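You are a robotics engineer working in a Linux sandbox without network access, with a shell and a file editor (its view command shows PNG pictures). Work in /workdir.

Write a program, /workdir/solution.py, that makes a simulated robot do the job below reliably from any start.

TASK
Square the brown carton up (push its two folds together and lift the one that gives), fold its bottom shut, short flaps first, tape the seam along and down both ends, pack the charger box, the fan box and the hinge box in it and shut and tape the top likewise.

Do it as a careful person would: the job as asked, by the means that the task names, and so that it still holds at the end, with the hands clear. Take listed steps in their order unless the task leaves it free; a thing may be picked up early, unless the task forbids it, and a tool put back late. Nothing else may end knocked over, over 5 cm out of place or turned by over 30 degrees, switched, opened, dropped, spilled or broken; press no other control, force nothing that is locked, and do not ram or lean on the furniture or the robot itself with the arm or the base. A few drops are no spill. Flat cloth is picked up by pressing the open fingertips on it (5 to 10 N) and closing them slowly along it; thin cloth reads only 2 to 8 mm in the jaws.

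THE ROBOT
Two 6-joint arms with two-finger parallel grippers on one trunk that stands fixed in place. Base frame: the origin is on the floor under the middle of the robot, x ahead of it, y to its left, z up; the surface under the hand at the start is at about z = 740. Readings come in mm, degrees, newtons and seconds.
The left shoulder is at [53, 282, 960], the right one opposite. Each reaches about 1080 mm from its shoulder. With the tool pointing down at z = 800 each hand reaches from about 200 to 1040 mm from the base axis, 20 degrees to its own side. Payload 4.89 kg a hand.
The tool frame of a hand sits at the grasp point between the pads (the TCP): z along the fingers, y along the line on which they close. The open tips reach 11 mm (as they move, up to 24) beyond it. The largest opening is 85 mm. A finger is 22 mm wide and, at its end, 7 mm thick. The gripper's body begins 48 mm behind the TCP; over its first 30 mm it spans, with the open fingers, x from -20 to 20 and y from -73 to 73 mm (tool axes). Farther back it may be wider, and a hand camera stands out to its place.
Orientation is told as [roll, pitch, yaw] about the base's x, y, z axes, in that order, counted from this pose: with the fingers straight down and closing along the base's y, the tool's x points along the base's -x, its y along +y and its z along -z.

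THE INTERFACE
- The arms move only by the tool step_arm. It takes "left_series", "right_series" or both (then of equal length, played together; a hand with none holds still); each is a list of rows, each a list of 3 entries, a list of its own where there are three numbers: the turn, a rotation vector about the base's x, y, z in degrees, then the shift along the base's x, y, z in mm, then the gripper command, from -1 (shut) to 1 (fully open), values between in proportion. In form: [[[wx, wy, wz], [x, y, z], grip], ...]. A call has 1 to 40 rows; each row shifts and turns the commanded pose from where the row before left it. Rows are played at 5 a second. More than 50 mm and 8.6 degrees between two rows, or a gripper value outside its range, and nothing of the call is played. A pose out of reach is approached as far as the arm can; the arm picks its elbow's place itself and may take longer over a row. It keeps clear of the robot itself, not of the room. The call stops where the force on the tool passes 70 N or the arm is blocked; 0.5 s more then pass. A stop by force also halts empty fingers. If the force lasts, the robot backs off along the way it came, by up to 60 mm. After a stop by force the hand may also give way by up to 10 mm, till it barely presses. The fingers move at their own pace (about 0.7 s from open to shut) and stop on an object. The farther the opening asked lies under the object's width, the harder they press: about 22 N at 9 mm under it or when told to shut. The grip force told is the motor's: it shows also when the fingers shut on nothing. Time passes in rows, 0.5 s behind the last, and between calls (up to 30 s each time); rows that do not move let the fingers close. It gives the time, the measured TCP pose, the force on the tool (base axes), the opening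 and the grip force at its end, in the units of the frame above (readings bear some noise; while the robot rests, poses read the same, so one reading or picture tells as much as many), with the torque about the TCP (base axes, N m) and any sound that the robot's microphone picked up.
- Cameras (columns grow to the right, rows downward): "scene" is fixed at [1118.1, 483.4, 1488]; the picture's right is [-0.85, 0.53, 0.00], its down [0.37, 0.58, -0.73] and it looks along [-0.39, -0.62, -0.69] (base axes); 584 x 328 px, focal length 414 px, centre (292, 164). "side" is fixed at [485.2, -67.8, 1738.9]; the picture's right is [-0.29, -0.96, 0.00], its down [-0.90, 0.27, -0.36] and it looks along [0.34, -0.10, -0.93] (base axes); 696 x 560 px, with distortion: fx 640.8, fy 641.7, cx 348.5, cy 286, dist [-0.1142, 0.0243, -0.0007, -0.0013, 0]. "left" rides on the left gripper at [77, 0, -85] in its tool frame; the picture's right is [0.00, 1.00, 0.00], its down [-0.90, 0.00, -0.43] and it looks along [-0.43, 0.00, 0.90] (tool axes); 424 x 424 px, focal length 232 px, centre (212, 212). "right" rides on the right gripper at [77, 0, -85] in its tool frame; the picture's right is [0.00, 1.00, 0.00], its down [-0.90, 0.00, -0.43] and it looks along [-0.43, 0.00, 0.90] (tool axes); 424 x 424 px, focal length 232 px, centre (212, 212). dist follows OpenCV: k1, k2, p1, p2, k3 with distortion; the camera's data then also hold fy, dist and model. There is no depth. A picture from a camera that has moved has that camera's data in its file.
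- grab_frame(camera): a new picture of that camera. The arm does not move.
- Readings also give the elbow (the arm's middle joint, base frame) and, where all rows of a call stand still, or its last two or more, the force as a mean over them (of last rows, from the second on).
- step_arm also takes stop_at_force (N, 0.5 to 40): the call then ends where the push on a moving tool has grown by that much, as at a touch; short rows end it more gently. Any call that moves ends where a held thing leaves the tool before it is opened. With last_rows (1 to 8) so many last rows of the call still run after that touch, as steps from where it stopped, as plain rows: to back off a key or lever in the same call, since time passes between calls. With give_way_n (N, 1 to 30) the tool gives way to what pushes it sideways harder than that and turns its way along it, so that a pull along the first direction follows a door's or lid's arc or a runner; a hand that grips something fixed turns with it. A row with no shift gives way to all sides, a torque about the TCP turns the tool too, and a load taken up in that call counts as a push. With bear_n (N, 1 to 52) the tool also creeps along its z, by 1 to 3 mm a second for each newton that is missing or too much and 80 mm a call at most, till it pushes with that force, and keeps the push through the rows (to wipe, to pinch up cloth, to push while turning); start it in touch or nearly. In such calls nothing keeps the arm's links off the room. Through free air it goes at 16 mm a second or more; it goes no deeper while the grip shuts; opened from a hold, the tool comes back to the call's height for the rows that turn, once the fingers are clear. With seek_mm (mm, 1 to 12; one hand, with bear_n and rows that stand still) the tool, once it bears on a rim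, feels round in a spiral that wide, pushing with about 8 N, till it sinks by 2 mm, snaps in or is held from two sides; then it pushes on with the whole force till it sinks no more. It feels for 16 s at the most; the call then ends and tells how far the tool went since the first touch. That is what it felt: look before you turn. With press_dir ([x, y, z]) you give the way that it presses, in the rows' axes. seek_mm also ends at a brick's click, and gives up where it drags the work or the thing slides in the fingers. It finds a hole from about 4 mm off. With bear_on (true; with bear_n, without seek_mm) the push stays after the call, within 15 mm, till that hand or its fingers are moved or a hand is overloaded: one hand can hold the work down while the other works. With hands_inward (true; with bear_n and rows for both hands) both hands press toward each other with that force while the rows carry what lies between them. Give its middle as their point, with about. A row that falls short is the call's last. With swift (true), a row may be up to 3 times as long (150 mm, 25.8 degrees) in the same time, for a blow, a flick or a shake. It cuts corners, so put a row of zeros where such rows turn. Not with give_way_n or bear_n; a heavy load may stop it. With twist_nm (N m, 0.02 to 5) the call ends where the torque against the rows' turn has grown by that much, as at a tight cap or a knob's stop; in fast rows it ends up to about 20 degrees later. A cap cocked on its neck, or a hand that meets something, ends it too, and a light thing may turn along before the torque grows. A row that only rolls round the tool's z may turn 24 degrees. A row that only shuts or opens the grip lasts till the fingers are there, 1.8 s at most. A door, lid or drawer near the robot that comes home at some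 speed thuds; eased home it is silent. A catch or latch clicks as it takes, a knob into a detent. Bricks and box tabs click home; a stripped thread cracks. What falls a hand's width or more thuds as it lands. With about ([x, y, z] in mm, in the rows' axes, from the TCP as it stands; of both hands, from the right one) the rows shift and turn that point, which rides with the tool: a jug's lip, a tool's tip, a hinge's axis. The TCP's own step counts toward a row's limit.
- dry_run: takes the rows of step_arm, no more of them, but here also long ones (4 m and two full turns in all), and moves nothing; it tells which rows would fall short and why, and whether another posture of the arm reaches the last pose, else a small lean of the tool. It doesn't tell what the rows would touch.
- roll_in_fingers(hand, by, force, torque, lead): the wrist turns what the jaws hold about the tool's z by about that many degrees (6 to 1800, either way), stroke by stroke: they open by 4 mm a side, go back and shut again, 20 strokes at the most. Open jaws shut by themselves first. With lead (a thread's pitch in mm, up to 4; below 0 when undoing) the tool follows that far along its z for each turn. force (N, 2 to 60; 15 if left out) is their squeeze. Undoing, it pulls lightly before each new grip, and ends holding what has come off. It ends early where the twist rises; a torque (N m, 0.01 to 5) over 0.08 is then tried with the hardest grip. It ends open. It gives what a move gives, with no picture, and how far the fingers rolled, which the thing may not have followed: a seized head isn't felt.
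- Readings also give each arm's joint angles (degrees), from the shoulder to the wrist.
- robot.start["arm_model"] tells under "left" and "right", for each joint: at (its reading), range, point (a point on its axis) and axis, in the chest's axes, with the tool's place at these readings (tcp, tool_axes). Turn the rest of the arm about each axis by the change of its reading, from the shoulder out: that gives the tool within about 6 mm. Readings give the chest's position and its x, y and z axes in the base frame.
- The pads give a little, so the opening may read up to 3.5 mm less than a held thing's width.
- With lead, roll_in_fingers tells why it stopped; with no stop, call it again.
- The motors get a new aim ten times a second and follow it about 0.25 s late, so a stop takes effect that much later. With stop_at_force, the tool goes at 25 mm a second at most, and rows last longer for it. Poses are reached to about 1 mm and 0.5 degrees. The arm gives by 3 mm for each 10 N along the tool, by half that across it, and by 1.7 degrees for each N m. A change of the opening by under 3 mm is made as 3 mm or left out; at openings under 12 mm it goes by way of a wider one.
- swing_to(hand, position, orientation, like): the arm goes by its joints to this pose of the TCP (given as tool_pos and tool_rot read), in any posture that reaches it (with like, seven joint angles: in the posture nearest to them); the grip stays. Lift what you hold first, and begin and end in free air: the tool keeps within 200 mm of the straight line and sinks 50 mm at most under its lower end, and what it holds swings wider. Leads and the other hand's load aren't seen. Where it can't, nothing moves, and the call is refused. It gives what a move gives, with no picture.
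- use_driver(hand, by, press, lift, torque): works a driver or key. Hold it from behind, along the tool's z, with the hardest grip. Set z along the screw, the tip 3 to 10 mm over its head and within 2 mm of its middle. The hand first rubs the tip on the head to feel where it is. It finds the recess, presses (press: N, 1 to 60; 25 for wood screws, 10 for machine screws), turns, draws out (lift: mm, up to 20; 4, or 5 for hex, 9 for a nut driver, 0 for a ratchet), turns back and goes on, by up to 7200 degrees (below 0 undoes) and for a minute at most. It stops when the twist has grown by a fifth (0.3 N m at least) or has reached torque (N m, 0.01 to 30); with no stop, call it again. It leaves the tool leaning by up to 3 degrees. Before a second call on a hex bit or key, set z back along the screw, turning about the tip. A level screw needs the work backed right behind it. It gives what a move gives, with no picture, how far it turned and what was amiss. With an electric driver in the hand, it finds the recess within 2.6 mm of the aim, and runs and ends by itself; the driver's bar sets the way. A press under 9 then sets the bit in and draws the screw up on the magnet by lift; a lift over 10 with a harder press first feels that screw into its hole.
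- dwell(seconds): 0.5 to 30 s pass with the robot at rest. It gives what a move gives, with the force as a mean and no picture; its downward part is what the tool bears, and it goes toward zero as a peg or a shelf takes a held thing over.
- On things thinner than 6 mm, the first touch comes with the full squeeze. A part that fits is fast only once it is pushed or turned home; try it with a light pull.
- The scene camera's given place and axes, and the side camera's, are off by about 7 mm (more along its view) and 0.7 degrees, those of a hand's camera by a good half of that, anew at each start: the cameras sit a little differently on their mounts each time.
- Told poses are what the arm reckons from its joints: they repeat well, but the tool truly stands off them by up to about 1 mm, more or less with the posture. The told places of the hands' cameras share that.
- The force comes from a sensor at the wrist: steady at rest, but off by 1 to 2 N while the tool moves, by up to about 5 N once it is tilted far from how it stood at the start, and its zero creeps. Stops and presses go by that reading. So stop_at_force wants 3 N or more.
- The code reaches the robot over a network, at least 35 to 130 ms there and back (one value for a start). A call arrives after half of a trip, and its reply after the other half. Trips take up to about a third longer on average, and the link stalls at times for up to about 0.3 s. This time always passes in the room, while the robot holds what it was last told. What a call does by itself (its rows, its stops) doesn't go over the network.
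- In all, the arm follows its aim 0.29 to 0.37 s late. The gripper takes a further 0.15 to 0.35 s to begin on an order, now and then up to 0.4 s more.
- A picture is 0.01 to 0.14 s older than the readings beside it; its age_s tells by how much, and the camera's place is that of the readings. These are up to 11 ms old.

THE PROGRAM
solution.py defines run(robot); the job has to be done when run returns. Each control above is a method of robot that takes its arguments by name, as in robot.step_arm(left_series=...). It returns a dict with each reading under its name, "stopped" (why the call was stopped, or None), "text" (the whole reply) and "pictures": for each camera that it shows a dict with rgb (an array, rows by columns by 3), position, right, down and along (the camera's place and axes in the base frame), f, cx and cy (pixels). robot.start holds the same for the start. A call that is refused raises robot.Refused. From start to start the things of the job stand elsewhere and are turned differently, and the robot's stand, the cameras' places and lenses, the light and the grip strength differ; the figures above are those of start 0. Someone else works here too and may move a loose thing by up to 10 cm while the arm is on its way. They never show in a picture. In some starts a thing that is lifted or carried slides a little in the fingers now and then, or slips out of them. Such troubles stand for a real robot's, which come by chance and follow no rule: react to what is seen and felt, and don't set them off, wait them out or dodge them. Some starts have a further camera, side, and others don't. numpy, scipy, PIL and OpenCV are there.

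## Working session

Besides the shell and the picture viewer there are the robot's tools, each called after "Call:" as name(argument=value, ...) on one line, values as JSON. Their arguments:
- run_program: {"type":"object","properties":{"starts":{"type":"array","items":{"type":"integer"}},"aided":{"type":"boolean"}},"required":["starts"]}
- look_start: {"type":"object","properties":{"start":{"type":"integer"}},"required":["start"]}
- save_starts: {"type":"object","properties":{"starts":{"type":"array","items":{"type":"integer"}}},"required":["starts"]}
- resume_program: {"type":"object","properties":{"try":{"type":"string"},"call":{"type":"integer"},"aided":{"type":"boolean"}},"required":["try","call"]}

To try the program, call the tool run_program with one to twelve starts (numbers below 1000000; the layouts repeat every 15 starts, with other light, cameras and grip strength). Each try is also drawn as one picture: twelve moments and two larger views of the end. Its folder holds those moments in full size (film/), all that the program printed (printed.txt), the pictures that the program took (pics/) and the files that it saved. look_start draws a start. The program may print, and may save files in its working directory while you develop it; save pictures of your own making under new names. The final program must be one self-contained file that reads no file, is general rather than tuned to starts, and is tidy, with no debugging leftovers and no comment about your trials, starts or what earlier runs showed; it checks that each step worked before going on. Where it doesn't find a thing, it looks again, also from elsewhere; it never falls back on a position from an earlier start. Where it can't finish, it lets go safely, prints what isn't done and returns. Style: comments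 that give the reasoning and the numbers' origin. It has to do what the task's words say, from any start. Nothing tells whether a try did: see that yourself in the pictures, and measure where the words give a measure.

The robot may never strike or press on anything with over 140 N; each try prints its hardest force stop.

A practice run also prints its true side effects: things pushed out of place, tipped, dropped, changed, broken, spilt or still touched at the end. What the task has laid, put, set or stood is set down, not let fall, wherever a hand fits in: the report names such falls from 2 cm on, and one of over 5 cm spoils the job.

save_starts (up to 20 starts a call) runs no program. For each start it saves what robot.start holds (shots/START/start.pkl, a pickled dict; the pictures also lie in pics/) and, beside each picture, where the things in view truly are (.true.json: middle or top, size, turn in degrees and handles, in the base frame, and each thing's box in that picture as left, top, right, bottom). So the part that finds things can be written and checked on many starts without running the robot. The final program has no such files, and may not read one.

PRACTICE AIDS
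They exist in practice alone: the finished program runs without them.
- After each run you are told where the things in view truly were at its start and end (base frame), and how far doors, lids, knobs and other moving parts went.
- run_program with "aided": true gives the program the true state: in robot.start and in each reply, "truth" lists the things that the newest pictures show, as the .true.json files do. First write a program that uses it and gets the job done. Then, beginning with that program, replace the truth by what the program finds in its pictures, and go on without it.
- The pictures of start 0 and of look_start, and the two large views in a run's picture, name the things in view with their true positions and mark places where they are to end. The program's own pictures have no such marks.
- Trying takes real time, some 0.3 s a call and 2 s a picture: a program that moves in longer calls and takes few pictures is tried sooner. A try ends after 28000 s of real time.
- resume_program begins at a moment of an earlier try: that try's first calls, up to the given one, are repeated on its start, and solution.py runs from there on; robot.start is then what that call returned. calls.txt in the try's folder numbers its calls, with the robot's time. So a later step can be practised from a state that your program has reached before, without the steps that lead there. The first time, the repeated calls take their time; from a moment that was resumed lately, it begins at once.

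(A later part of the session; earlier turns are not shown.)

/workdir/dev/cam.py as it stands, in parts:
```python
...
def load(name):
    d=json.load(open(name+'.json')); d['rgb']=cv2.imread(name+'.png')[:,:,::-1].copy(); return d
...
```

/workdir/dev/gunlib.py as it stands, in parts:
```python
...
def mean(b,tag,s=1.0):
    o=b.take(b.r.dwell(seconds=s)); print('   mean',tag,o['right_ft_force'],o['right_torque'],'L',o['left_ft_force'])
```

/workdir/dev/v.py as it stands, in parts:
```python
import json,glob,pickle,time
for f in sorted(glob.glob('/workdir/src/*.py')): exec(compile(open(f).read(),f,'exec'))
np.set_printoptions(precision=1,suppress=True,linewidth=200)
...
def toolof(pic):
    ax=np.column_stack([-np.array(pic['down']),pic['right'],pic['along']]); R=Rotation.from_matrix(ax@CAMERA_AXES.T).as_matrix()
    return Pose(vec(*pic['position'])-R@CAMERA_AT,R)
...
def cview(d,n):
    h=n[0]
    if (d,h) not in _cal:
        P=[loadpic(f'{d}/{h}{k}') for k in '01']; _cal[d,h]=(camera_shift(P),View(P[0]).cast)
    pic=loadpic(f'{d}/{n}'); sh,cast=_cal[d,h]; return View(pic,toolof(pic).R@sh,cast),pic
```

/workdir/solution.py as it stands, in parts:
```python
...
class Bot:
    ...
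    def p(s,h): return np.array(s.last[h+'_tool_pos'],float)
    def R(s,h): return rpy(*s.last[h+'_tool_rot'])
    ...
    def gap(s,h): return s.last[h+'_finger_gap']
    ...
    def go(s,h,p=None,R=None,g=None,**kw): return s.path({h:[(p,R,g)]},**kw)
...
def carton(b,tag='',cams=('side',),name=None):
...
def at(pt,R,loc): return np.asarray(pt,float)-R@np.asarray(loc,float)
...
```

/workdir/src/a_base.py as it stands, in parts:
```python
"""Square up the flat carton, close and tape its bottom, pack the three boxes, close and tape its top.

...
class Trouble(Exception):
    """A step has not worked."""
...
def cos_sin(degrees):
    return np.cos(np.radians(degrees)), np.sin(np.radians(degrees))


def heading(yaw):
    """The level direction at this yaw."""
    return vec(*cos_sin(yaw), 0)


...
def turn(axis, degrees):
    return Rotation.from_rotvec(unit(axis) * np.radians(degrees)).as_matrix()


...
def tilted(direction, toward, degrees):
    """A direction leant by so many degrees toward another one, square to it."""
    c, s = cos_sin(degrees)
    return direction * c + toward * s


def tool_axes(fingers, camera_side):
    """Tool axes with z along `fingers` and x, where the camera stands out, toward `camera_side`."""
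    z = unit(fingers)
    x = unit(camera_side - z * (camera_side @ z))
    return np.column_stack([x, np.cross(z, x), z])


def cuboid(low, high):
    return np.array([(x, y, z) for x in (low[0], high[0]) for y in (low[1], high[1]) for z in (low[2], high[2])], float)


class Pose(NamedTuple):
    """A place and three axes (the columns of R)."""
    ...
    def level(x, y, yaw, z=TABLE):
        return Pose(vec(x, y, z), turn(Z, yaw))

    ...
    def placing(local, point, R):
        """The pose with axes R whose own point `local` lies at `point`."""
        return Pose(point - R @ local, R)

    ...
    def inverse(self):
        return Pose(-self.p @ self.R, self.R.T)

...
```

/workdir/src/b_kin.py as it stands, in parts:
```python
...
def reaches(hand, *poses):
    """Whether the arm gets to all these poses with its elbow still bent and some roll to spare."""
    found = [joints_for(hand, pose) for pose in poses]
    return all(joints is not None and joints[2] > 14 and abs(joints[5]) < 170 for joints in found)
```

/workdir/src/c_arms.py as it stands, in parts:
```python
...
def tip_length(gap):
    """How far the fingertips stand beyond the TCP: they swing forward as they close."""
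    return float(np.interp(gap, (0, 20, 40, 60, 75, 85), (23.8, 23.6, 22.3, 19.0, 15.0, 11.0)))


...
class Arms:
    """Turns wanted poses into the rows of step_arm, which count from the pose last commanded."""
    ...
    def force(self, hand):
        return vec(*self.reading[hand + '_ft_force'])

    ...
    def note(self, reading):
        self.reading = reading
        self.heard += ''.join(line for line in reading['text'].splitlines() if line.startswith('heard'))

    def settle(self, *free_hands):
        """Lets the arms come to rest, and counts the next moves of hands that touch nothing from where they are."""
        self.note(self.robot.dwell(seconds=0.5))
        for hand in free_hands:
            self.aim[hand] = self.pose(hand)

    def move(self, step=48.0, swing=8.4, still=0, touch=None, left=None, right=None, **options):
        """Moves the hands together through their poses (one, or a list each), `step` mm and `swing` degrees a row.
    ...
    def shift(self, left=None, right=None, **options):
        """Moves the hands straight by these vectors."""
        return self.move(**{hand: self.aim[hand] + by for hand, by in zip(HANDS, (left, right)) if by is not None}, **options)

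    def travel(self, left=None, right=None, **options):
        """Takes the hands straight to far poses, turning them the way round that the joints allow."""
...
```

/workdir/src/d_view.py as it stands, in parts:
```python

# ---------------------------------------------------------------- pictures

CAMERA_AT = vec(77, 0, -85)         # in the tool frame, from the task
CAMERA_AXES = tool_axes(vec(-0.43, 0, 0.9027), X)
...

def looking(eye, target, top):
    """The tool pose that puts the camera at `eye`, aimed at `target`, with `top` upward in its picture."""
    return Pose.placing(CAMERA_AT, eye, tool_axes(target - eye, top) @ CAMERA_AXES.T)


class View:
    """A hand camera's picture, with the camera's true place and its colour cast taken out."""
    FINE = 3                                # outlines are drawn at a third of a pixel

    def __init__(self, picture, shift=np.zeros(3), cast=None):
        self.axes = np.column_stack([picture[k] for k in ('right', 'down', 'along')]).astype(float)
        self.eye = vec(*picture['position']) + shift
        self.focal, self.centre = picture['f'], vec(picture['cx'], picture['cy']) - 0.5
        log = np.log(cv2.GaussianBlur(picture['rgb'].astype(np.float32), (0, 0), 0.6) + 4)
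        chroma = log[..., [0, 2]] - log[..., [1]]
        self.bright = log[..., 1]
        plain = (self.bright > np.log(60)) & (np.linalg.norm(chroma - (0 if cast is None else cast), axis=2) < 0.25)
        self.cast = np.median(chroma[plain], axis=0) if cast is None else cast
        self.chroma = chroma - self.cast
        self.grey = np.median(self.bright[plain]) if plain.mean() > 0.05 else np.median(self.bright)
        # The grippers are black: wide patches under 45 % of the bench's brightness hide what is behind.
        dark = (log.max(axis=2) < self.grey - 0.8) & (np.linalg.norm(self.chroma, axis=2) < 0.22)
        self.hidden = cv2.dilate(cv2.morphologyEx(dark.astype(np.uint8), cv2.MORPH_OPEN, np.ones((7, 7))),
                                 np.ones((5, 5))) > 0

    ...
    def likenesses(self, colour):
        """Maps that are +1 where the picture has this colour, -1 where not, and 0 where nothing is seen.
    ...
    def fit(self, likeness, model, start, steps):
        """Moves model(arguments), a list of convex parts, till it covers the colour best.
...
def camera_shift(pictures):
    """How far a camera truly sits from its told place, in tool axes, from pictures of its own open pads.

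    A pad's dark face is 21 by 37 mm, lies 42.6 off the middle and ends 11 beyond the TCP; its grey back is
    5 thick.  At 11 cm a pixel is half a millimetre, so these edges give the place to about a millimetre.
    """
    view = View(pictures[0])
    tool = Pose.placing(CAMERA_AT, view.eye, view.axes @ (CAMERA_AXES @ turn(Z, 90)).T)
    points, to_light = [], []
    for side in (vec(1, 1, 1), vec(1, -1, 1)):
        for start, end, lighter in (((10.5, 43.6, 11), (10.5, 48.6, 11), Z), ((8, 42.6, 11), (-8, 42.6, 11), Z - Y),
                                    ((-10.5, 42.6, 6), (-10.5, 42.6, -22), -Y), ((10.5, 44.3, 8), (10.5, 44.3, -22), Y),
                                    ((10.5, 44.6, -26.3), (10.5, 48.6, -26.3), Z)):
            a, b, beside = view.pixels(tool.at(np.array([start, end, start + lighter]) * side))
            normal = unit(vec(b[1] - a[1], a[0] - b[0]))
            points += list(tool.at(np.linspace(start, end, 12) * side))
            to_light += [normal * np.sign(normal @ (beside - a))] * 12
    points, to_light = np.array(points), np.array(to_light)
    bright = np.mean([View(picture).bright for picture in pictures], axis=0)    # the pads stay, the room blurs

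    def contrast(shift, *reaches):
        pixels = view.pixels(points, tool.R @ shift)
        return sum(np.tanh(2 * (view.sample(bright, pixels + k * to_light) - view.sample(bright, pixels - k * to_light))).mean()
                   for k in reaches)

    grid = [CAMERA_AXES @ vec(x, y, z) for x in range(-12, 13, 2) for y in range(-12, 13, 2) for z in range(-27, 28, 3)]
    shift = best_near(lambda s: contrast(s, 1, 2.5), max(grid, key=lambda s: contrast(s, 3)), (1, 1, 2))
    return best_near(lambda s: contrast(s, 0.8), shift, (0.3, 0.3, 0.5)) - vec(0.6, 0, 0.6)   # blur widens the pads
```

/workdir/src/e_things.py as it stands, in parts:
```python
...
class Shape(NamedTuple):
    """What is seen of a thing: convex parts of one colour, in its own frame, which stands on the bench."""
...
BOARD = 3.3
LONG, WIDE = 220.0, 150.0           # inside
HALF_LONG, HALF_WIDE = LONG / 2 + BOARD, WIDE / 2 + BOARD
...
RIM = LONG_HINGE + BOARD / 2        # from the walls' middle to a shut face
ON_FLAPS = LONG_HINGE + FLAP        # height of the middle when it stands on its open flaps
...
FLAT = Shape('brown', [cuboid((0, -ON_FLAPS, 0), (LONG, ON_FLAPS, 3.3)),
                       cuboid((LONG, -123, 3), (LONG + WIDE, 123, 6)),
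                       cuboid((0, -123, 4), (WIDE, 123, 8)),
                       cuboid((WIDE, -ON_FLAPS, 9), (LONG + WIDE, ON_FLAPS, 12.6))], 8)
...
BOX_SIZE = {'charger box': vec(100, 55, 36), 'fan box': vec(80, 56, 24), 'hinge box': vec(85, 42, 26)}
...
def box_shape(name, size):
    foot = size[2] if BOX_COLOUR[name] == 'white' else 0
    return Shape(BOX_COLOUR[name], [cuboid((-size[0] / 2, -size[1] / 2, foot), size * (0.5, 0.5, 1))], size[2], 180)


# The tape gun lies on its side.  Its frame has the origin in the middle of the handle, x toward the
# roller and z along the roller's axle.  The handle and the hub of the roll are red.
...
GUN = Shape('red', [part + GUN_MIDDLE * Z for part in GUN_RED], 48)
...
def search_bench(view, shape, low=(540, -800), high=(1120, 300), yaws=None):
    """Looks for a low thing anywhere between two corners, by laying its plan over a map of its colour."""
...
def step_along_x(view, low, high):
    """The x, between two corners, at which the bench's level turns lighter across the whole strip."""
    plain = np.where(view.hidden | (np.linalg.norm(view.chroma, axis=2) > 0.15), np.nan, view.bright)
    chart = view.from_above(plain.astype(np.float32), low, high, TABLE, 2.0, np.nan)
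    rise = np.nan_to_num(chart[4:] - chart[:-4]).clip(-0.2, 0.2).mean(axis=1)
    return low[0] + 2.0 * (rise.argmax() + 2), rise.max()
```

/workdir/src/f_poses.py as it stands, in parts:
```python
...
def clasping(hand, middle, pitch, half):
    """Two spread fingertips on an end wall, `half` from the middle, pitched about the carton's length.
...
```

```bash
cd /workdir; cat >> src/e_things.py <<'E'


class Stance(NamedTuple):
    """How the squared carton rests: standing or lying, and which of its two ends (lower or nearer first) are shut."""
    standing: bool
    shut: tuple

    def reach(self, end):
        return RIM if self.shut[end] else ON_FLAPS

    @property
    def depth(self):
        """From the middle of the walls down to the bench."""
        return self.reach(0) if self.standing else HALF_WIDE

    def tipped(self):
        """After a quarter turn that takes its upper side away from the robot."""
        return Stance(not self.standing, self.shut if self.standing else self.shut[::-1])

    def shape(self, skew=0.0):
        """Four walls with their open flaps and the shut ends, with the end walls `skew` degrees out of square."""
        def span(short):
            return [RIM if shut else ON_FLAPS - 4 * short for shut in self.shut]

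        parts = [cuboid((-HALF_LONG, side * WIDE / 2, -span(0)[0]), (HALF_LONG, side * HALF_WIDE, span(0)[1])) for side in (-1, 1)]
        parts += [cuboid((side * LONG / 2, -HALF_WIDE, -span(1)[0]), (side * HALF_LONG, HALF_WIDE, span(1)[1])) for side in (-1, 1)]
        parts += [cuboid((-HALF_LONG, -HALF_WIDE, z), (HALF_LONG, HALF_WIDE, z)) for z, shut in zip((-RIM, RIM), self.shut) if shut]
        axes = (np.eye(3) if self.standing else turn(X, -90)) @ np.array([[1, np.tan(np.radians(skew)), 0], Y, Z])
        return Shape('brown', [part @ axes.T + self.depth * Z for part in parts], self.depth, 180)


def fit_carton(view, stance, guess):
    """The carton's level pose, its skew and the agreement.  Only a tube with both ends open can be skew."""
    tube = not any(stance.shut)

    def model(k):
        pose = Pose.level(*k[:3])
        return [pose.at(part) for part in stance.shape(k[3] if tube else 0).parts]

    found, agreement = view.fit(view.likenesses('brown')[0], model, (*guess.p[:2], guess.yaw, 0)[:3 + tube], (8, 8, 4, 4)[:3 + tube])
    return Pose.level(*found[:3]), found[3] if tube else 0.0, agreement


def outline_points(pose, low, high):
    """Points at most a centimetre apart round a rectangle on the bench."""
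    corners = [vec(low[0], low[1], 0), vec(high[0], low[1], 0), vec(high[0], high[1], 0), vec(low[0], high[1], 0)]
    return pose.at(np.vstack([np.linspace(a, b, int(np.linalg.norm(b - a) / 10) + 2) for a, b in zip(corners, np.roll(corners, 1, 0))]))


def clearance(points, pose, low, high):
    """How far the nearest point lies outside a rectangle on the bench; below 0 it lies that far inside."""
    local = pose.local(points)[:, :2]
    beyond = np.maximum(low - local, local - high)
    return (np.linalg.norm(beyond.clip(0), axis=1) + beyond.max(axis=1).clip(None, 0)).min()
E
python3 - <<'E'
s=open('/workdir/src/d_view.py').read()
i=s.index('def looking'); j=s.index('class View')
s=s[:i]+'''def watching(target, distance, slant, yaw=0.0):
    """The tool pose from which the camera sees `target` from `distance`, `slant` degrees off the vertical.

    The camera aims 17 degrees past it, since the fingers fill the lower part of the picture.
    """
    ahead = heading(yaw)
    axes = tool_axes(tilted(-Z, ahead, slant + 17), -ahead) @ CAMERA_AXES.T
    return Pose.placing(CAMERA_AT, target - distance * tilted(-Z, ahead, slant), axes)


def tool_of(picture):
    """The pose of the tool that carries the camera."""
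    axes = np.column_stack([-vec(*picture['down']), picture['right'], picture['along']]) @ CAMERA_AXES.T
    return Pose.placing(CAMERA_AT, vec(*picture['position']), axes)


'''+s[j:]
s=s.replace('''    view = View(pictures[0])
    tool = Pose.placing(CAMERA_AT, view.eye, view.axes @ (CAMERA_AXES @ turn(Z, 90)).T)
''','''    view = View(pictures[0])
    tool = view.tool
''')
s=s.replace("        self.eye = vec(*picture['position']) + shift\n","        self.tool = tool_of(picture)\n        self.eye = self.tool.at(CAMERA_AT + shift)\n")
open('/workdir/src/d_view.py','w').write(s)
s=open('/workdir/dev/v.py').read().replace("toolof(pic).R@sh,cast","sh,cast"); open('/workdir/dev/v.py','w').write(s)
E
cat > src/g_job.py <<'E'


# ---------------------------------------------------------------- the job

HIGH = 1045.0                       # at this height the fingertips clear the carton on its flaps, 994 high
PARKED = {'left': Pose(vec(600, 130, HIGH), tool_axes(-Z, -X)), 'right': Pose(vec(600, -500, HIGH), tool_axes(-Z, -X))}
SURE = {'brown': 0.8, 'red': 0.68, 'white': 0.8, 'blue': 0.6, 'yellow': 0.6}     # least agreement of a true find
TRIES = 3


class Bench:
    """What the robot knows of the bench and how it finds out."""

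    def __init__(self, robot):
        self.robot, self.arms = robot, Arms(robot)
        self.lens = {}              # hand: (shift, colour cast) of its camera
        self.boxes = {}             # name: pose, of the boxes that lie on the bench
        self.carton = self.gun = self.gun_home = None
        self.stance = None          # None while the carton is flat
        self.edge = self.back = None    # x of the bench's front edge and of the leaflet that stands behind the work

    def picture(self, hand):
        return self.robot.grab_frame(camera=hand)['pictures'][hand]

    def look(self, hand, pose=None, **other):
        """A picture from the hand as it stands, or from `pose` while the other hand goes where `other` says."""
        if pose is not None:
            self.arms.travel(**{hand: pose}, **other)
        self.arms.settle(*([hand, *other] if pose is not None else []))
        return View(self.picture(hand), *self.lens[hand])

    def rise(self, *hands):
        """Takes the hands straight up to the height at which they can travel."""
        low = {hand: Z * (HIGH - self.arms.aim[hand].p[2]) for hand in hands if self.arms.aim[hand].p[2] < HIGH - 5}
        if low:
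            self.arms.shift(**low)

    def find(self, name, shape, hand, poses, view=None, **limits):
        """Searches the view at hand and then those from one pose after the other."""
        for pose in ([None] if view else []) + [pose for pose in poses if reaches(hand, pose)]:
            found, agreement = search_bench(view if pose is None else self.look(hand, pose), shape, **limits)
            if agreement > SURE[shape.colour]:
                return found
        raise Trouble(f'the {name} is not to be seen')

    def overviews(self, y):
        return [watching(vec(x, y + aside, TABLE), 520, 19) for x, aside in ((765, 0), (765, 110), (765, -90), (860, 0), (680, 0))]

    def find_flat(self, view=None):
        self.carton = self.find('flat carton', FLAT, 'right', self.overviews(-340), view, yaws=range(-140, -39, 10))

    def find_box(self, name, view=None):
        self.boxes[name] = self.find(name, box_shape(name, BOX_SIZE[name]), 'left', self.overviews(20), view)

    def survey(self):
        """Calibrates both hand cameras and finds all the things from above."""
        poses = {'left': self.overviews(20)[0], 'right': self.overviews(-430)[0]}
        self.arms.settle(*HANDS)
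        self.arms.travel(**poses)
        self.arms.settle(*HANDS)
        views = {}
        for hand in HANDS:
            picture = self.picture(hand)
            self.lens[hand] = camera_shift([picture, self.robot.start['pictures'][hand]]), View(picture).cast
            views[hand] = View(picture, *self.lens[hand])
        self.edge = step_along_x(views['right'], (545, -600), (720, -150))
        self.back = step_along_x(views['right'], (self.edge + 320, -450), (self.edge + 480, -150))
        self.find_flat(views['right'])
        self.gun = self.gun_home = self.find('tape gun', GUN, 'right', self.overviews(-560), views['right'])
        for name in BOX_SIZE:
            self.find_box(name, views['left'])

    def obstacles(self):
        """Points round everything on the bench that the carton must not be put on."""
        points = [outline_points(pose, -BOX_SIZE[name][:2] / 2, BOX_SIZE[name][:2] / 2) for name, pose in self.boxes.items()]
        points += [outline_points(self.gun, (-56, -11), (250, 11)), outline_points(self.gun, (85, -30), (175, 80))]
        return np.vstack(points + [np.linspace((self.back, -500, TABLE), (self.back, -60, TABLE), 45)])


class Squaring(Bench):
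    """From the flat carton to a square tube that lies with the bottom's flaps toward the robot."""

    def turning_spot(self):
        """Where the carton is tipped: both arms reach all through the quarter turn at x 725 to 760 and yaw -80."""
        points = self.obstacles()
        spots = [Pose.level(np.clip(self.edge + 105, 725, 760), y, -80) for y in range(-250, -331, -10)]
        return max(spots, key=lambda spot: min(20, clearance(points, spot, (-HALF_LONG, -135), (HALF_LONG, 135)),
                                               clearance(points, spot, (-165, -45), (165, 45))))

    def opening_room(self, flat, points, goal):
        """The least clearance for opening the flat carton where it lies, and how far along it the tube is to go."""
        slide = float(np.clip(flat.local(goal.p)[0] - LONG / 2, 0, 130))
        return min(clearance(points, flat, (0, -ON_FLAPS), (LONG + WIDE, ON_FLAPS)) + 10,
                   clearance(points, flat, (-32, -20), (LONG + WIDE + 36, 20)),                 # the two fingers
                   clearance(points, flat, (slide - 45, -ON_FLAPS), (LONG, ON_FLAPS))), slide   # the overbent wall

    def opening_place(self):
        """The best pose for the flat carton that it can be slid to without pushing anything."""
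        points, goal, flat = self.obstacles(), self.turning_spot(), self.carton

        def cost(place):
            room, slide = self.opening_room(place, points, goal)
            tube = place.at((slide + LONG / 2, 0, 0))
            return (8 * max(0, 12 - room) + 1.5 * abs(place.yaw + 80) + 0.5 * abs(tube[0] - goal.p[0] - 10)
                    + 0.5 * abs(tube[1] - goal.p[1]) + 0.05 * np.linalg.norm(place.p - flat.p))

        def pushes(place):
            gaps = [clearance(points, pose, (0, -ON_FLAPS), (LONG + WIDE, ON_FLAPS)) for pose in self.sliding(flat, place)]
            return max(0, min(gaps[0], 4) - min(gaps))

        places = [Pose.level(x, y, yaw) for x in np.arange(self.edge + 70, 801, 10) for y in range(-260, -19, 10)
                  for yaw in range(-92, -67, 4)]
        best = min(sorted(places, key=cost)[:150], key=lambda place: cost(place) + 8 * pushes(place))
        return flat if cost(flat) < cost(best) + 15 else best

    @staticmethod
    def sliding(start, goal):
        """The flat carton's poses on its way, with its middle on a straight line."""
        middle = vec((LONG + WIDE) / 2, 0, 0)
        return [Pose.placing(middle, point, turn(Z, yaw))
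                for point, yaw in zip(np.linspace(start.at(middle), goal.at(middle), 9), np.linspace(start.yaw, goal.yaw, 9))]

    @staticmethod
    def upright_finger(hand, flat, along, height, tilt=0.0):
        """Shut fingers with the edge of their tips that faces the carton at (along, 0, height) of the flat carton."""
        outward = -X if hand == 'left' else X
        axes = turn(Y, -tilt) @ tool_axes(tilted(-Z, Y, 15), outward)
        return flat @ Pose.placing(vec(-11, 0, tip_length(SHUT)), vec(along, 0, height), axes)

    def slide_flat(self, goal):
        """Drags the flat carton under two fingertips: their rubber holds it better than the bench does."""
        def fingers(flat, height):
            return {hand: self.upright_finger(hand, flat, along, height) for hand, along in zip(HANDS, (85, 290))}

        arms = self.arms
        arms.gap = dict.fromkeys(HANDS, SHUT)
        arms.travel(**fingers(self.carton, 75))
        arms.move(**fingers(self.carton, 18))
        arms.move(**fingers(self.carton, 18), still=6, bear_n=6, press_dir=[0, 0, -1])
        grips = {hand: self.carton.inverse() @ arms.aim[hand] for hand in HANDS}
        arms.move(**{hand: [pose @ grips[hand] for pose in self.sliding(self.carton, goal)] for hand in HANDS},
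                  step=12, swing=3, bear_n=6, press_dir=[0, 0, -1])
        arms.shift(left=60 * Z, right=60 * Z)
        self.carton = goal

    def lay_out(self):
        """Leaves the flat carton, freshly seen, where both of its folds are free and within reach."""
        for _ in range(TRIES):
            goal = self.opening_place()
            moved = goal is not self.carton
            if moved:
                self.slide_flat(goal)
            self.rise('left')
            over = watching(self.carton.at((LONG / 2 + WIDE / 2, 0, 0)), 330, 10, self.carton.yaw + 90)
            self.find_flat(self.look('right', over, left=PARKED['left']))
            if np.linalg.norm(self.carton.p - goal.p) < 10 and abs(self.carton.yaw - goal.yaw) < 4:
                return

    def open_tube(self):
        """Pushes the folds together against a finger set on the bench, and lifts the right one as it gives."""
        arms, flat = self.arms, self.carton
        slide = self.opening_room(flat, self.obstacles(), self.turning_spot())[1]
        arms.gap = dict.fromkeys(HANDS, SHUT)
        start = {'left': self.upright_finger('left', flat, -9, 0), 'right': self.upright_finger('right', flat, LONG + WIDE + 13, 0)}
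        arms.travel(**{hand: start[hand] + 70 * Z for hand in HANDS})
        arms.move(**{hand: start[hand] + 20 * Z for hand in HANDS})
        floor = {}
        for hand in HANDS:
            arms.move(**{hand: start[hand] + 7 * Z}, touch=5)
            if not arms.move(**{hand: start[hand] - 8 * Z}, step=2, touch=4) or arms.aim[hand].p[2] > start[hand].p[2] + 5.5:
                raise Trouble('a finger did not come down on the bench beside the fold')
            floor[hand] = arms.aim[hand].p[2] - start[hand].p[2]
        arms.shift(right=1.5 * Z)
        if not arms.shift(right=-45 * flat.R[:, 0], step=3, touch=8):
            raise Trouble('the flat carton is not between the fingers')
        flat = flat + -9 * flat.R[:, 0]

        # The right fold swings about the crease of the long wall that lies on the bench.  Until it is well up the
        # finger aims inside that arc, and so presses hard enough to lift it by friction.
        def on_fold(frame, angle, squeeze=0.0):
            c, s = cos_sin(angle)
            return self.upright_finger('right', frame, LONG + WIDE * c - squeeze, floor['right'] + WIDE * s - 3.5)

        def stop(frame, tilt):
            return self.upright_finger('left', frame, 0, floor['left'] + 22 * cos_sin(tilt)[1], tilt)

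        arms.move(right=self.upright_finger('right', flat, LONG + WIDE - 25, floor['right'] + 13.5), step=2)
        course = [(flat + share * slide * flat.R[:, 0], angle, squeeze, tilt) for angle, squeeze, tilt, share in
                  ((15, 16, 0, 0), (25, 9, 0, 0), (40, 4, 0, 0), (55, 1, 5, 0.3), (70, 0, 12, 0.7), (80, 0, 18, 1))]
        arms.move(left=[stop(frame, tilt) for frame, _, _, tilt in course],
                  right=[on_fold(frame, angle, squeeze) for frame, angle, squeeze, _ in course], step=10, swing=4)
        flat = course[-1][0]
        arms.move(right=[on_fold(flat, angle) for angle in (65, 50, 35, 25)] + [on_fold(flat, 15, -2)], step=20)
        along = flat.R[:, 0]
        arms.move(left=[arms.aim['left'] + (20 * Z - 8 * along), arms.aim['left'] + (150 * Z - 18 * along)],
                  right=[arms.aim['right'], arms.aim['right'] + (30 * Z + 25 * along)])
        self.carton = flat + LONG / 2 * along
        self.overbend(flat)

    def overbend(self, flat):
        """A crease keeps 0.6 of its deepest bend, so the walls go over to their stop at 135 degrees to stay square.

        Meanwhile the left hand, in the mouth of the tube, pins the lowest flap to the bench.
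        """
        arms, across = self.arms, flat.R[:, 1]
        arms.gap['left'] = 40
        axes = tool_axes(tilted(-Z, Y, 45), -Y)
        pin = flat @ Pose.placing(vec(11, 0, tip_length(40)), vec(130, -112, BOARD), axes)
        arms.travel(left=pin + (150 * Z - 70 * across))
        arms.move(left=[pin + (20 * Z - 40 * across), pin + 7 * Z])
        if not arms.move(left=pin + -8 * Z, step=2, touch=6) or arms.aim['left'].p[2] > pin.p[2] + 5:
            raise Trouble('the tube has not opened')
        arms.shift(left=-4 * Z)

        def on_wall(angle):
            c, s = cos_sin(angle)
            radius, face = np.interp(angle, (75, 110), (146, 130)), BOARD * (angle > 75)
            return self.upright_finger('right', flat, LONG + radius * c + face * s, radius * s - face * c + 2.5)

        arms.move(right=[on_wall(angle) for angle in range(15, 126, 10)], step=20)
        arms.move(right=[on_wall(angle) for angle in (130, 135, 140)], step=2, touch=4)
        arms.note(self.robot.dwell(seconds=10))
        arms.move(right=[on_wall(angle) for angle in range(125, 64, -10)], step=20)
        arms.move(left=[arms.aim['left'] + 10 * Z, arms.aim['left'] + (40 * Z - 70 * across)],
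                  right=[arms.aim['right'] + 25 * flat.R[:, 0], arms.aim['right'] + (60 * Z + 40 * flat.R[:, 0])])

    def see_carton(self, *stances):
        """Looks at the carton from above and takes the stance that agrees best; gives the skew."""
        self.rise(*HANDS)
        for distance, slant in ((340, 12), (450, 20), (450, 5)):
            over = watching(self.carton.p + stances[0].depth * Z, distance, slant)
            view = self.look('right', over, left=PARKED['left'])
            fits = [(*fit_carton(view, stance, self.carton), stance) for stance in stances]
            pose, skew, agreement, stance = max(fits, key=lambda fit: fit[2])
            if agreement > SURE['brown']:
                self.carton, self.stance = pose, stance
                return skew
        raise Trouble('the carton is not as it should be')

    def square_up(self):
        self.lay_out()
        self.open_tube()
        skew = self.see_carton(Stance(False, (False, False)))
        if abs(skew) > 16:
            raise Trouble('the tube is not square')


class Turning(Squaring):
    """Tips and carries the carton between both hands, which press on its end walls."""

    def middle(self):
        return self.carton + self.stance.depth * Z

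    def clasp_move(self, course, **options):
        """Moves both hands through (middle, pitch, half) triples."""
        return self.arms.move(**{hand: [clasping(hand, *point) for point in course] for hand in HANDS}, **options)

    def come_to_clasp(self, pitch):
        middle = self.middle()
        self.arms.gap = dict.fromkeys(HANDS, CLASP_GAP)
        self.arms.travel(**{hand: clasping(hand, middle + (HIGH - middle.p[2] - 25) * Z, -20, 165) for hand in HANDS})
        self.clasp_move([(middle + 70 * Z, (pitch - 20) / 2, 160), (middle + 15 * Z, pitch, 140), (middle, pitch, 128)])

    def clasp(self, pitch):
        """Closes in till the walls are pressed with 7 to 12 N, some ten times the empty carton's weight."""
        middle, arms = self.middle(), self.arms
        self.clasp_move([(middle, pitch, 126)])
        arms.settle(*HANDS)
        before = arms.force('right') - arms.force('left')
        for half in HALF_LONG - vec(3.5, 5, 6.5, 8):
            self.clasp_move([(middle, pitch, half)], step=6, still=2)
            if (arms.force('right') - arms.force('left') - before) @ middle.R[:, 0] / 2 > 7:
                return half
        raise Trouble('the carton is not between the hands')

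    def set_down(self, goal, pitch, half):
        """Lowers the carton from 8 mm up till it touches, and loosens the hands."""
        self.carton = goal
        self.clasp_move([(self.middle() + -6 * Z, pitch, half)], step=2, touch=5)
        height = np.mean([self.arms.aim[hand].p[2] - clasping(hand, self.middle(), pitch, half).p[2] for hand in HANDS])
        self.clasp_move([(self.middle() + height * Z, pitch, 126)], step=6)

    def tip(self):
        """A quarter turn, the upper side away from the robot.  The arms allow pitches from -60 to 30."""
        half, start, goal, tipped = self.clasp(-60), self.carton, self.turning_spot(), self.stance.tipped()
        course = []
        for share in np.linspace(0, 1, 16):
            c, s = cos_sin(90 * share)
            height = TABLE + self.stance.depth * c + tipped.depth * s + 8       # its lowest edge stays 8 mm up
            course.append((Pose.level(*(start.p + (goal.p - start.p) * share)[:2],
                                      start.yaw + (goal.yaw - start.yaw) * share, height), 90 * share - 60, half))
        self.clasp_move(course, step=20, swing=6.5)
        self.stance = tipped
        self.set_down(goal, 30, half)

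    def carry(self, goal, lift):
        half, depth = self.clasp(-20), self.stance.depth
        course = [(Pose.level(*place), -20, half) for place in
                  np.linspace((*self.carton.p[:2], self.carton.yaw, TABLE + depth + lift), (*goal.p[:2], goal.yaw, TABLE + depth + lift), 8)]
        self.clasp_move(course + [(goal + (depth + 8) * Z, -20, half)], step=20, swing=6)
        self.set_down(goal, -20, half)

    def leave_clasp(self):
        middle = self.middle()
        self.clasp_move([(middle + 20 * Z, -20, 150), (middle + (HIGH - middle.p[2] - 25) * Z, -20, 165)])

    def working_spot(self):
        """Where the flaps are folded and taped.  The seam runs aslant, so that the gun gets down both ends."""
        points, near = self.obstacles(), max(715, self.edge + 115)
        spots = [Pose.level(x, y, yaw) for x in np.arange(near, 786, 10) for y in range(-220, -281, -10) for yaw in (-38, -42, -46)]
        return max(spots, key=lambda spot: 6 * min(20, clearance(points, spot, (-HALF_LONG, -HALF_WIDE), (HALF_LONG, HALF_WIDE)))
                   - 0.5 * (spot.p[0] - near) - 0.5 * abs(spot.p[1] + 230) - abs(spot.yaw + 42))

    def stand_bottom_up(self):
        self.come_to_clasp(-60)
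        self.tip()
        self.carry(self.working_spot(), 45)
        self.leave_clasp()
        self.see_carton(self.stance)
E
sed -i 's/    return low\[0\] + 2.0 \* (rise.argmax() + 2), rise.max()/    return low[0] + 2.0 * (rise.argmax() + 2)/' src/e_things.py
cat > src/z_run.py <<'E'


class Job(Turning):
    def steps(self):
        return [('the things are not found', self.survey), ('the carton is not squared up', self.square_up),
                ('the bottom is not folded shut', self.stand_bottom_up)]
E
cat > dev/hook.py <<'E'


# ======== development harness (not part of the final program)
import pickle, base64, json, os, traceback
np.set_printoptions(precision=1, suppress=True, linewidth=200)
class Tap:
    def __init__(s, robot, n0): s.r=robot; s.n=n0; s.truth={}; s.t=robot.start.get('t',0); s.start=robot.start; s.Refused=robot.Refused
    def __getattr__(s, name):
        f=getattr(s.r,name)
        def call(**k):
            s.n+=1; o=f(**k); s.t=o.get('t',s.t)
            if name=='grab_frame':
                s.truth={t['name']:t for t in o.get('truth') or []}; s.all={**getattr(s,'all',{}),**s.truth}; s.pic=o['pictures'][k['camera']]
            for l in o.get('text','').split('\n'):
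                if l and not l.startswith(('t:','left_','right_','chest','stops so','left joints','right joints','stopped','truth','taken')) and len(l)<250: print(f'   #{s.n} >>',l)
            if o.get('stopped') and 'as was asked' not in o['stopped']: print(f'   #{s.n} STOP',o['stopped'])
            if name=='step_arm' and TRACE: print(f"   #{s.n} t{s.t:.0f}",*[f"{h[0]}{vec(*o[h+'_tool_pos'])} F{vec(*o[h+'_ft_force'])} g{o[h+'_finger_gap']:.0f}" for h in HANDS if h+'_series' in k],'T' if o['stopped'] else '')
            return o
        return call
TRACE=False
def P(p): return 'None' if p is None else f'({p.p[0]:.0f},{p.p[1]:.0f},{p.yaw:.1f})'
def peek(job,tag='',cams=('scene',)):
    r=job.robot; T={}
    for c in cams:
        try: r.grab_frame(camera=c); T.update(r.truth)
        except r.Refused: pass
    s=''; t=T.get('brown carton')
    if t: s+=f"c{t['centre']} yaw{t['yaw']} tilt{t['tilt']} "
    for n,t in sorted(T.items()):
        if n.startswith('brown carton ') and 'now' in t: s+=''.join(w[0] if w!='back' else 'k' for w in n.split()[2:])+f"={t['now']:.0f} "
    print(f'  <{tag}> #{r.n} t{r.t:.0f}',s)
    return T
def spy(name,show):
    f=globals()[name]
    def g(*a,**k):
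        out=f(*a,**k); print(f'   #{ROBOT.n} {name}',show(a,out)); return out
    globals()[name]=g
def truth_middle():
    T=ROBOT.truth; f,k=T.get('brown carton'),T.get('brown carton back wall')
    return f"true {(vec(*f['centre'])+vec(*k['centre']))/2} yaw {f['yaw']} k{k.get('now')}" if f and k else f"true front {f['centre']} {f['yaw']}" if f else ''
spy('search_bench',lambda a,o:f'{a[1].colour} {P(o[0])} q{o[1]:.2f}')
spy('fit_carton',lambda a,o:f'{a[1]} {P(o[0])} skew{o[1]:.1f} q{o[2]:.2f} {truth_middle()}')
def save(job,name):
    d={k:v for k,v in job.__dict__.items() if k not in('robot','arms')}
    def plain(v):
        if isinstance(v,Pose): return ('Pose',v.p,v.R)
        if isinstance(v,Stance): return ('Stance',v.standing,v.shut)
        return {k:plain(x) for k,x in v.items()} if isinstance(v,dict) else v
    pickle.dump(plain(dict(job=d,gap=job.arms.gap,aim=job.arms.aim,n=job.robot.n)),open(f'state_{name}.pkl','wb'))
    print(f'== {name} #{job.robot.n} t{job.robot.t:.0f} carton {P(job.carton)}')
def restore(job,d):
    def rich(v):
        if isinstance(v,tuple) and isinstance(v[0],str): return globals()[v[0]](*v[1:])
        return {k:rich(x) for k,x in v.items()} if isinstance(v,dict) else v
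    d=rich(d); job.__dict__.update(d['job']); job.arms.gap=d['gap']; job.arms.aim=d['aim']; job.robot.n=d['n']
def run(robot):
    global ROBOT
    ROBOT=Tap(robot,0); job=Job(ROBOT); steps=job.steps(); first=0
    if STATE: restore(job,pickle.loads(base64.b64decode(STATE))); first=FIRST
    try:
        if 'experiment' in globals(): return experiment(job)
        for i,(what,step) in list(enumerate(steps))[first:LAST]:
            step(); save(job,str(i+1))
    except (Trouble,robot.Refused) as e:
        print('FAILED',type(e).__name__,e,f'#{ROBOT.n} t{ROBOT.t:.0f}',' < '.join(f'{f.name}:{f.lineno}' for f in traceback.extract_tb(e.__traceback__)[::-1][:5]))
E
cat > dev/build.py <<'E'
#!/usr/bin/env python3
"""build.py [--state runs/X/state_N.pkl] [--last N] [--trace] [--final] [extra.py]"""
import sys,glob,base64,re,pickle,py_compile
a=sys.argv[1:]; opt=lambda k,d=None:a[a.index(k)+1] if k in a else d
s=''.join(open(f).read() for f in sorted(glob.glob('/workdir/src/*.py')))
if '--final' not in a:
    s+=open('/workdir/dev/hook.py').read(); st=opt('--state')
    s+=f"STATE={base64.b64encode(open(st,'rb').read()) if st else None!r}\nFIRST={int(opt('--first',(re.findall(r'state_([0-9]+)',st) or [0])[0])) if st else 0}\nLAST={opt('--last',99)}\nTRACE={'--trace' in a}\n"
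    if st: print('resume at call',pickle.load(open(st,'rb'))['n'])
    for f in a:
        if f.endswith('.py'): s+=open(f).read()
open('/workdir/solution.py','w').write(s); py_compile.compile('/workdir/solution.py',doraise=True); print('built',s.count('\n'),'lines')
E
python3 dev/build.py --trace
```

```text
built 1026 lines
```

Call:
run_program(starts=[3], aided=true)

```text
start 3: the program crashed; ended at 5 s after 4 calls; force stops 0; side effects: none; picture: runs/033_start3/film.png
truly, at the start (base frame, mm): brown carton middle [808.0, -178.0, 742.0], turned -115.0 degrees; charger box middle [686.0, 28.0, 758.0], turned -158.0 degrees; brown carton inside top [767.0, -159.0, 818.0], turned -115.0 degrees; fan box middle [855.0, 14.0, 752.0], turned -34.0 degrees; hinge box middle [1001.0, 53.0, 753.0], turned 27.0 degrees; brown carton back bottom flap middle [665.0, -277.0, 751.0], turned to 0.0 degrees (shut 90.0, open 0.0); brown carton back wall middle [745.0, -314.0, 751.0], turned to 178.0 degrees (shut 90.0, open 0.0); brown carton back top flap middle [826.0, -351.0, 751.0], turned to 0.0 degrees (shut 90.0, open 0.0); brown carton front bottom flap middle [727.0, -141.0, 742.0], turned to 0.0 degrees (shut 90.0, open 0.0); brown carton left bottom flap middle [745.0, -110.0, 748.0], turned to 0.0 degrees (shut 90.0, open 0.0); brown carton left wall middle [822.0, -146.0, 748.0], turned to 2.0 degrees (shut 90.0, open 0.0); green plug middle [836.0, 160.0, 746.0], turned 1.0 degrees; brown carton front top flap middle [889.0, -215.0, 742.0], turned to 0.0 degrees (shut 90.0, open 0.0); white plug middle [866.0, 184.0, 746.0], turned 1.0 degrees; brown carton left top flap middle [900.0, -181.0, 748.0], turned to 0.0 degrees (shut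 90.0, open 0.0)
truly, at the end (base frame, mm): brown carton middle [808.0, -178.0, 742.0], turned -115.0 degrees; charger box middle [686.0, 28.0, 758.0], turned -158.0 degrees; brown carton inside top [767.0, -159.0, 818.0], turned -115.0 degrees; fan box middle [855.0, 14.0, 752.0], turned -34.0 degrees; hinge box middle [1001.0, 53.0, 753.0], turned 27.0 degrees; brown carton back wall middle [745.0, -314.0, 751.0], turned to 178.0 degrees (shut 90.0, open 0.0); brown carton left bottom flap middle [745.0, -110.0, 748.0], turned to 0.0 degrees (shut 90.0, open 0.0); brown carton back bottom flap middle [665.0, -277.0, 751.0], turned to 0.0 degrees (shut 90.0, open 0.0); brown carton back top flap middle [826.0, -351.0, 751.0], turned to 0.0 degrees (shut 90.0, open 0.0)
truly, parts that move: brown carton back bottom flap turns from 90 (shut) to 0 (open) degrees: 0 at the start, 0 to 0 on the way, 0 at the end; brown carton back wall turns from 90 (shut) to 0 (open) degrees: 178 at the start, 178 to 178 on the way, 178 at the end; brown carton back top flap turns from 90 (shut) to 0 (open) degrees: 0 at the start, 0 to 0 on the way, 0 at the end; brown carton front bottom flap turns from 90 (shut) to 0 (open) degrees: 0 at the start, 0 to 0 on the way, 0 at the end; brown carton left bottom flap turns from 90 (shut) to 0 (open) degrees: 0 at the start, 0 to 0 on the way, 0 at the end; brown carton left wall turns from 90 (shut) to 0 (open) degrees: 2 at the start, 2 to 2 on the way, 2 at the end; brown carton front top flap turns from 90 (shut) to 0 (open) degrees: 0 at the start, 0 to 0 on the way, 0 at the end; brown carton left top flap turns from 90 (shut) to 0 (open) degrees: 0 at the start, 0 to 0 on the way, 0 at the end
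   #2 t4 l[ 686.9   20.2 1161.7] F[-0.5 -0.4 -0.4] g85 r[ 687.2 -430.6 1162.4] F[ 0.3 -0.5  0.3] g85 
Traceback (most recent call last):
  File "solution.py", line 1020, in run
    step(); save(job,str(i+1))
    ~~~~^^
  File "solution.py", line 695, in survey
    picture = self.picture(hand)
  File "solution.py", line 655, in picture
    return self.robot.grab_frame(camera=hand)['pictures'][hand]
           ~~~~~~~~~~~~~~~~~~~~~^^^^^^^^^^^^^
  File "solution.py", line 970, in call
    s.truth={t['name']:t for t in o.get('truth') or []}; s.all={**getattr(s,'all',{}),**s.truth}; s.pic=o['pictures'][k['camera']]
                                                               ^^^^^^^^^^^^^^^^^^^^^^^^^^^^^^^^^
TypeError: 'function' object is not a mapping
```

```bash
cd /workdir; sed -i "s/ s.all={\*\*getattr(s,'all',{}),\*\*s.truth};/ s.all.update(s.truth);/; s/s.r=robot; s.n=n0;/s.r=robot; s.all={}; s.n=n0;/" dev/hook.py; python3 dev/build.py --trace; python3 -m pyflakes solution.py 2>/dev/null | head
```

```text
built 1026 lines
```

Call:
run_program(starts=[3], aided=true)

```text
start 3: the program crashed; ended at 37 s after 17 calls; force stops 0; side effects: none; picture: runs/034_start3/film.png
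truly, at the start (base frame, mm): brown carton middle [808.0, -178.0, 742.0], turned -115.0 degrees; charger box middle [686.0, 28.0, 758.0], turned -158.0 degrees; brown carton inside top [767.0, -159.0, 818.0], turned -115.0 degrees; fan box middle [855.0, 14.0, 752.0], turned -34.0 degrees; hinge box middle [1001.0, 53.0, 753.0], turned 27.0 degrees; brown carton back bottom flap middle [665.0, -277.0, 751.0], turned to 0.0 degrees (shut 90.0, open 0.0); brown carton back wall middle [745.0, -314.0, 751.0], turned to 178.0 degrees (shut 90.0, open 0.0); brown carton back top flap middle [826.0, -351.0, 751.0], turned to 0.0 degrees (shut 90.0, open 0.0); brown carton front bottom flap middle [727.0, -141.0, 742.0], turned to 0.0 degrees (shut 90.0, open 0.0); brown carton left bottom flap middle [745.0, -110.0, 748.0], turned to 0.0 degrees (shut 90.0, open 0.0); brown carton left wall middle [822.0, -146.0, 748.0], turned to 2.0 degrees (shut 90.0, open 0.0); green plug middle [836.0, 160.0, 746.0], turned 1.0 degrees; brown carton front top flap middle [889.0, -215.0, 742.0], turned to 0.0 degrees (shut 90.0, open 0.0); white plug middle [866.0, 184.0, 746.0], turned 1.0 degrees; brown carton left top flap middle [900.0, -181.0, 748.0], turned to 0.0 degrees (shut 90.0, open 0.0)
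truly, at the end (base frame, mm): brown carton middle [729.0, -206.0, 742.0], turned -81.0 degrees; charger box middle [686.0, 28.0, 758.0], turned -158.0 degrees; brown carton inside top [685.0, -213.0, 818.0], turned -81.0 degrees; fan box middle [855.0, 14.0, 752.0], turned -34.0 degrees; hinge box middle [1001.0, 53.0, 753.0], turned 27.0 degrees; brown carton left wall middle [724.0, -171.0, 748.0], turned to 2.0 degrees (shut 90.0, open 0.0); brown carton right wall middle [760.0, -388.0, 744.0], turned to 2.0 degrees (shut 90.0, open 0.0); brown carton left bottom flap middle [640.0, -185.0, 748.0], turned to 0.0 degrees (shut 90.0, open 0.0); brown carton left top flap middle [808.0, -157.0, 748.0], turned to 0.0 degrees (shut 90.0, open 0.0); brown carton right bottom flap middle [676.0, -402.0, 744.0], turned to -0.0 degrees (shut 90.0, open 0.0); brown carton back wall middle [754.0, -353.0, 751.0], turned to 178.0 degrees (shut 90.0, open 0.0); brown carton right top flap middle [843.0, -374.0, 744.0], turned to -0.0 degrees (shut 90.0, open 0.0); red tape gun middle [841.0, -618.0, 769.0], turned 13.0 degrees; brown carton front bottom flap middle [642.0, -220.0, 742.0], turned to 0.0 degrees (shut 90.0, open 0.0); brown carton back bottom flap middle [666.0, -368.0, 751.0], turned to 0.0 degrees (shut 90.0, open 0.0); brown carton front top flap middle [817.0, -191.0, 742.0], turned to 0.0 degrees (shut 90.0, open 0.0)
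truly, parts that move: brown carton back bottom flap turns from 90 (shut) to 0 (open) degrees: 0 at the start, 0 to 0 on the way, 0 at the end; brown carton back wall turns from 90 (shut) to 0 (open) degrees: 178 at the start, 178 to 178 on the way, 178 at the end; brown carton back top flap turns from 90 (shut) to 0 (open) degrees: 0 at the start, 0 to 0 on the way, 0 at the end; brown carton front bottom flap turns from 90 (shut) to 0 (open) degrees: 0 at the start, 0 to 0 on the way, 0 at the end; brown carton left bottom flap turns from 90 (shut) to 0 (open) degrees: 0 at the start, 0 to 0 on the way, 0 at the end; brown carton left wall turns from 90 (shut) to 0 (open) degrees: 2 at the start, 2 to 2 on the way, 2 at the end; brown carton front top flap turns from 90 (shut) to 0 (open) degrees: 0 at the start, 0 to 0 on the way, 0 at the end; brown carton left top flap turns from 90 (shut) to 0 (open) degrees: 0 at the start, 0 to 0 on the way, 0 at the end
   #2 t4 l[ 687.3   21.2 1162.8] F[-1.1 -0.4 -0.1] g85 r[ 686.9 -430.3 1162.2] F[ 0.  -0.1  1. ] g85 
   #5 search_bench brown (853,-78,-114.4) q0.96
   #5 search_bench red (756,-655,13.9) q0.91
   #5 search_bench white (686,31,22.4) q0.97
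   #5 search_bench blue (855,17,147.2) q0.85
   #5 search_bench yellow (1002,55,25.6) q0.76
== 1 #5 t5 carton (853,-78,-114.4)
   #6 t13 l[ 816.5 -144.1  837.4] F[-0.6 -0.3  0. ] g0 r[ 723.9 -349.7  837.2] F[-0.5 -0.3  0.5] g0 
   #7 t15 l[ 816.3 -144.9  780.8] F[-0.5 -0.5  0.3] g0 r[ 723.8 -350.   780. ] F[-0.9 -1.   1.1] g0 
   #8 t17 l[ 816.3 -144.9  774.3] F[-2.  -0.2  5.7] g0 r[ 723.5 -349.7  775.6] F[-0.9 -0.8  4.9] g0 
   #9 t21 l[ 717.2 -175.4  774.1] F[1.7 0.9 6.6] g0 r[ 755.7 -397.   775.3] F[0.6 1.1 6.4] g0 
   #10 t22 l[ 716.4 -175.8  829.9] F[-0.1 -1.1 -0.6] g0 r[ 755.3 -397.4  832.7] F[-0.5 -0.4  0. ] g0 
   #11 t24 l[ 716.6 -176.2 1041.4] F[-1.1 -1.1 -0.7] g0 
   #12 t28 l[ 599.5  130.1 1042.2] F[-0.9 -1.6 -0.5] g0 r[ 763.1 -278.4  980.1] F[ 0.3 -0.8 -0.3] g0 
   #14 search_bench brown (712,-97,-80.5) q0.96
   #15 t35 l[703.7 -78.2 831.8] F[-1.1 -0.2 -0.1] g0 r[ 770.4 -486.7  832.5] F[-0.6 -0.3  0.8] g0 
   #16 t36 l[703.8 -78.1 782.6] F[-1.1 -0.9  0.2] g0 r[ 770.6 -486.6  782.8] F[ 0.2 -1.   1. ] g0 
   #17 t37 l[703.8 -78.2 769.4] F[-0.4 -0.7  0.5] g0 
Traceback (most recent call last):
  File "solution.py", line 1020, in run
    step(); save(job,str(i+1))
    ~~~~^^
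  File "solution.py", line 874, in square_up
    self.open_tube()
    ~~~~~~~~~~~~~~^^
  File "solution.py", line 802, in open_tube
    if not arms.move(**{hand: start[hand] - 8 * Z}, step=2, touch=4) or arms.aim[hand].p[2] > start[hand].p[2] + 5.5:
                              ~~~~~~~~~~~~^~~~~~~
ValueError: setting an array element with a sequence. The requested array has an inhomogeneous shape after 2 dimensions. The detected shape was (2, 3) + inhomogeneous part.
```

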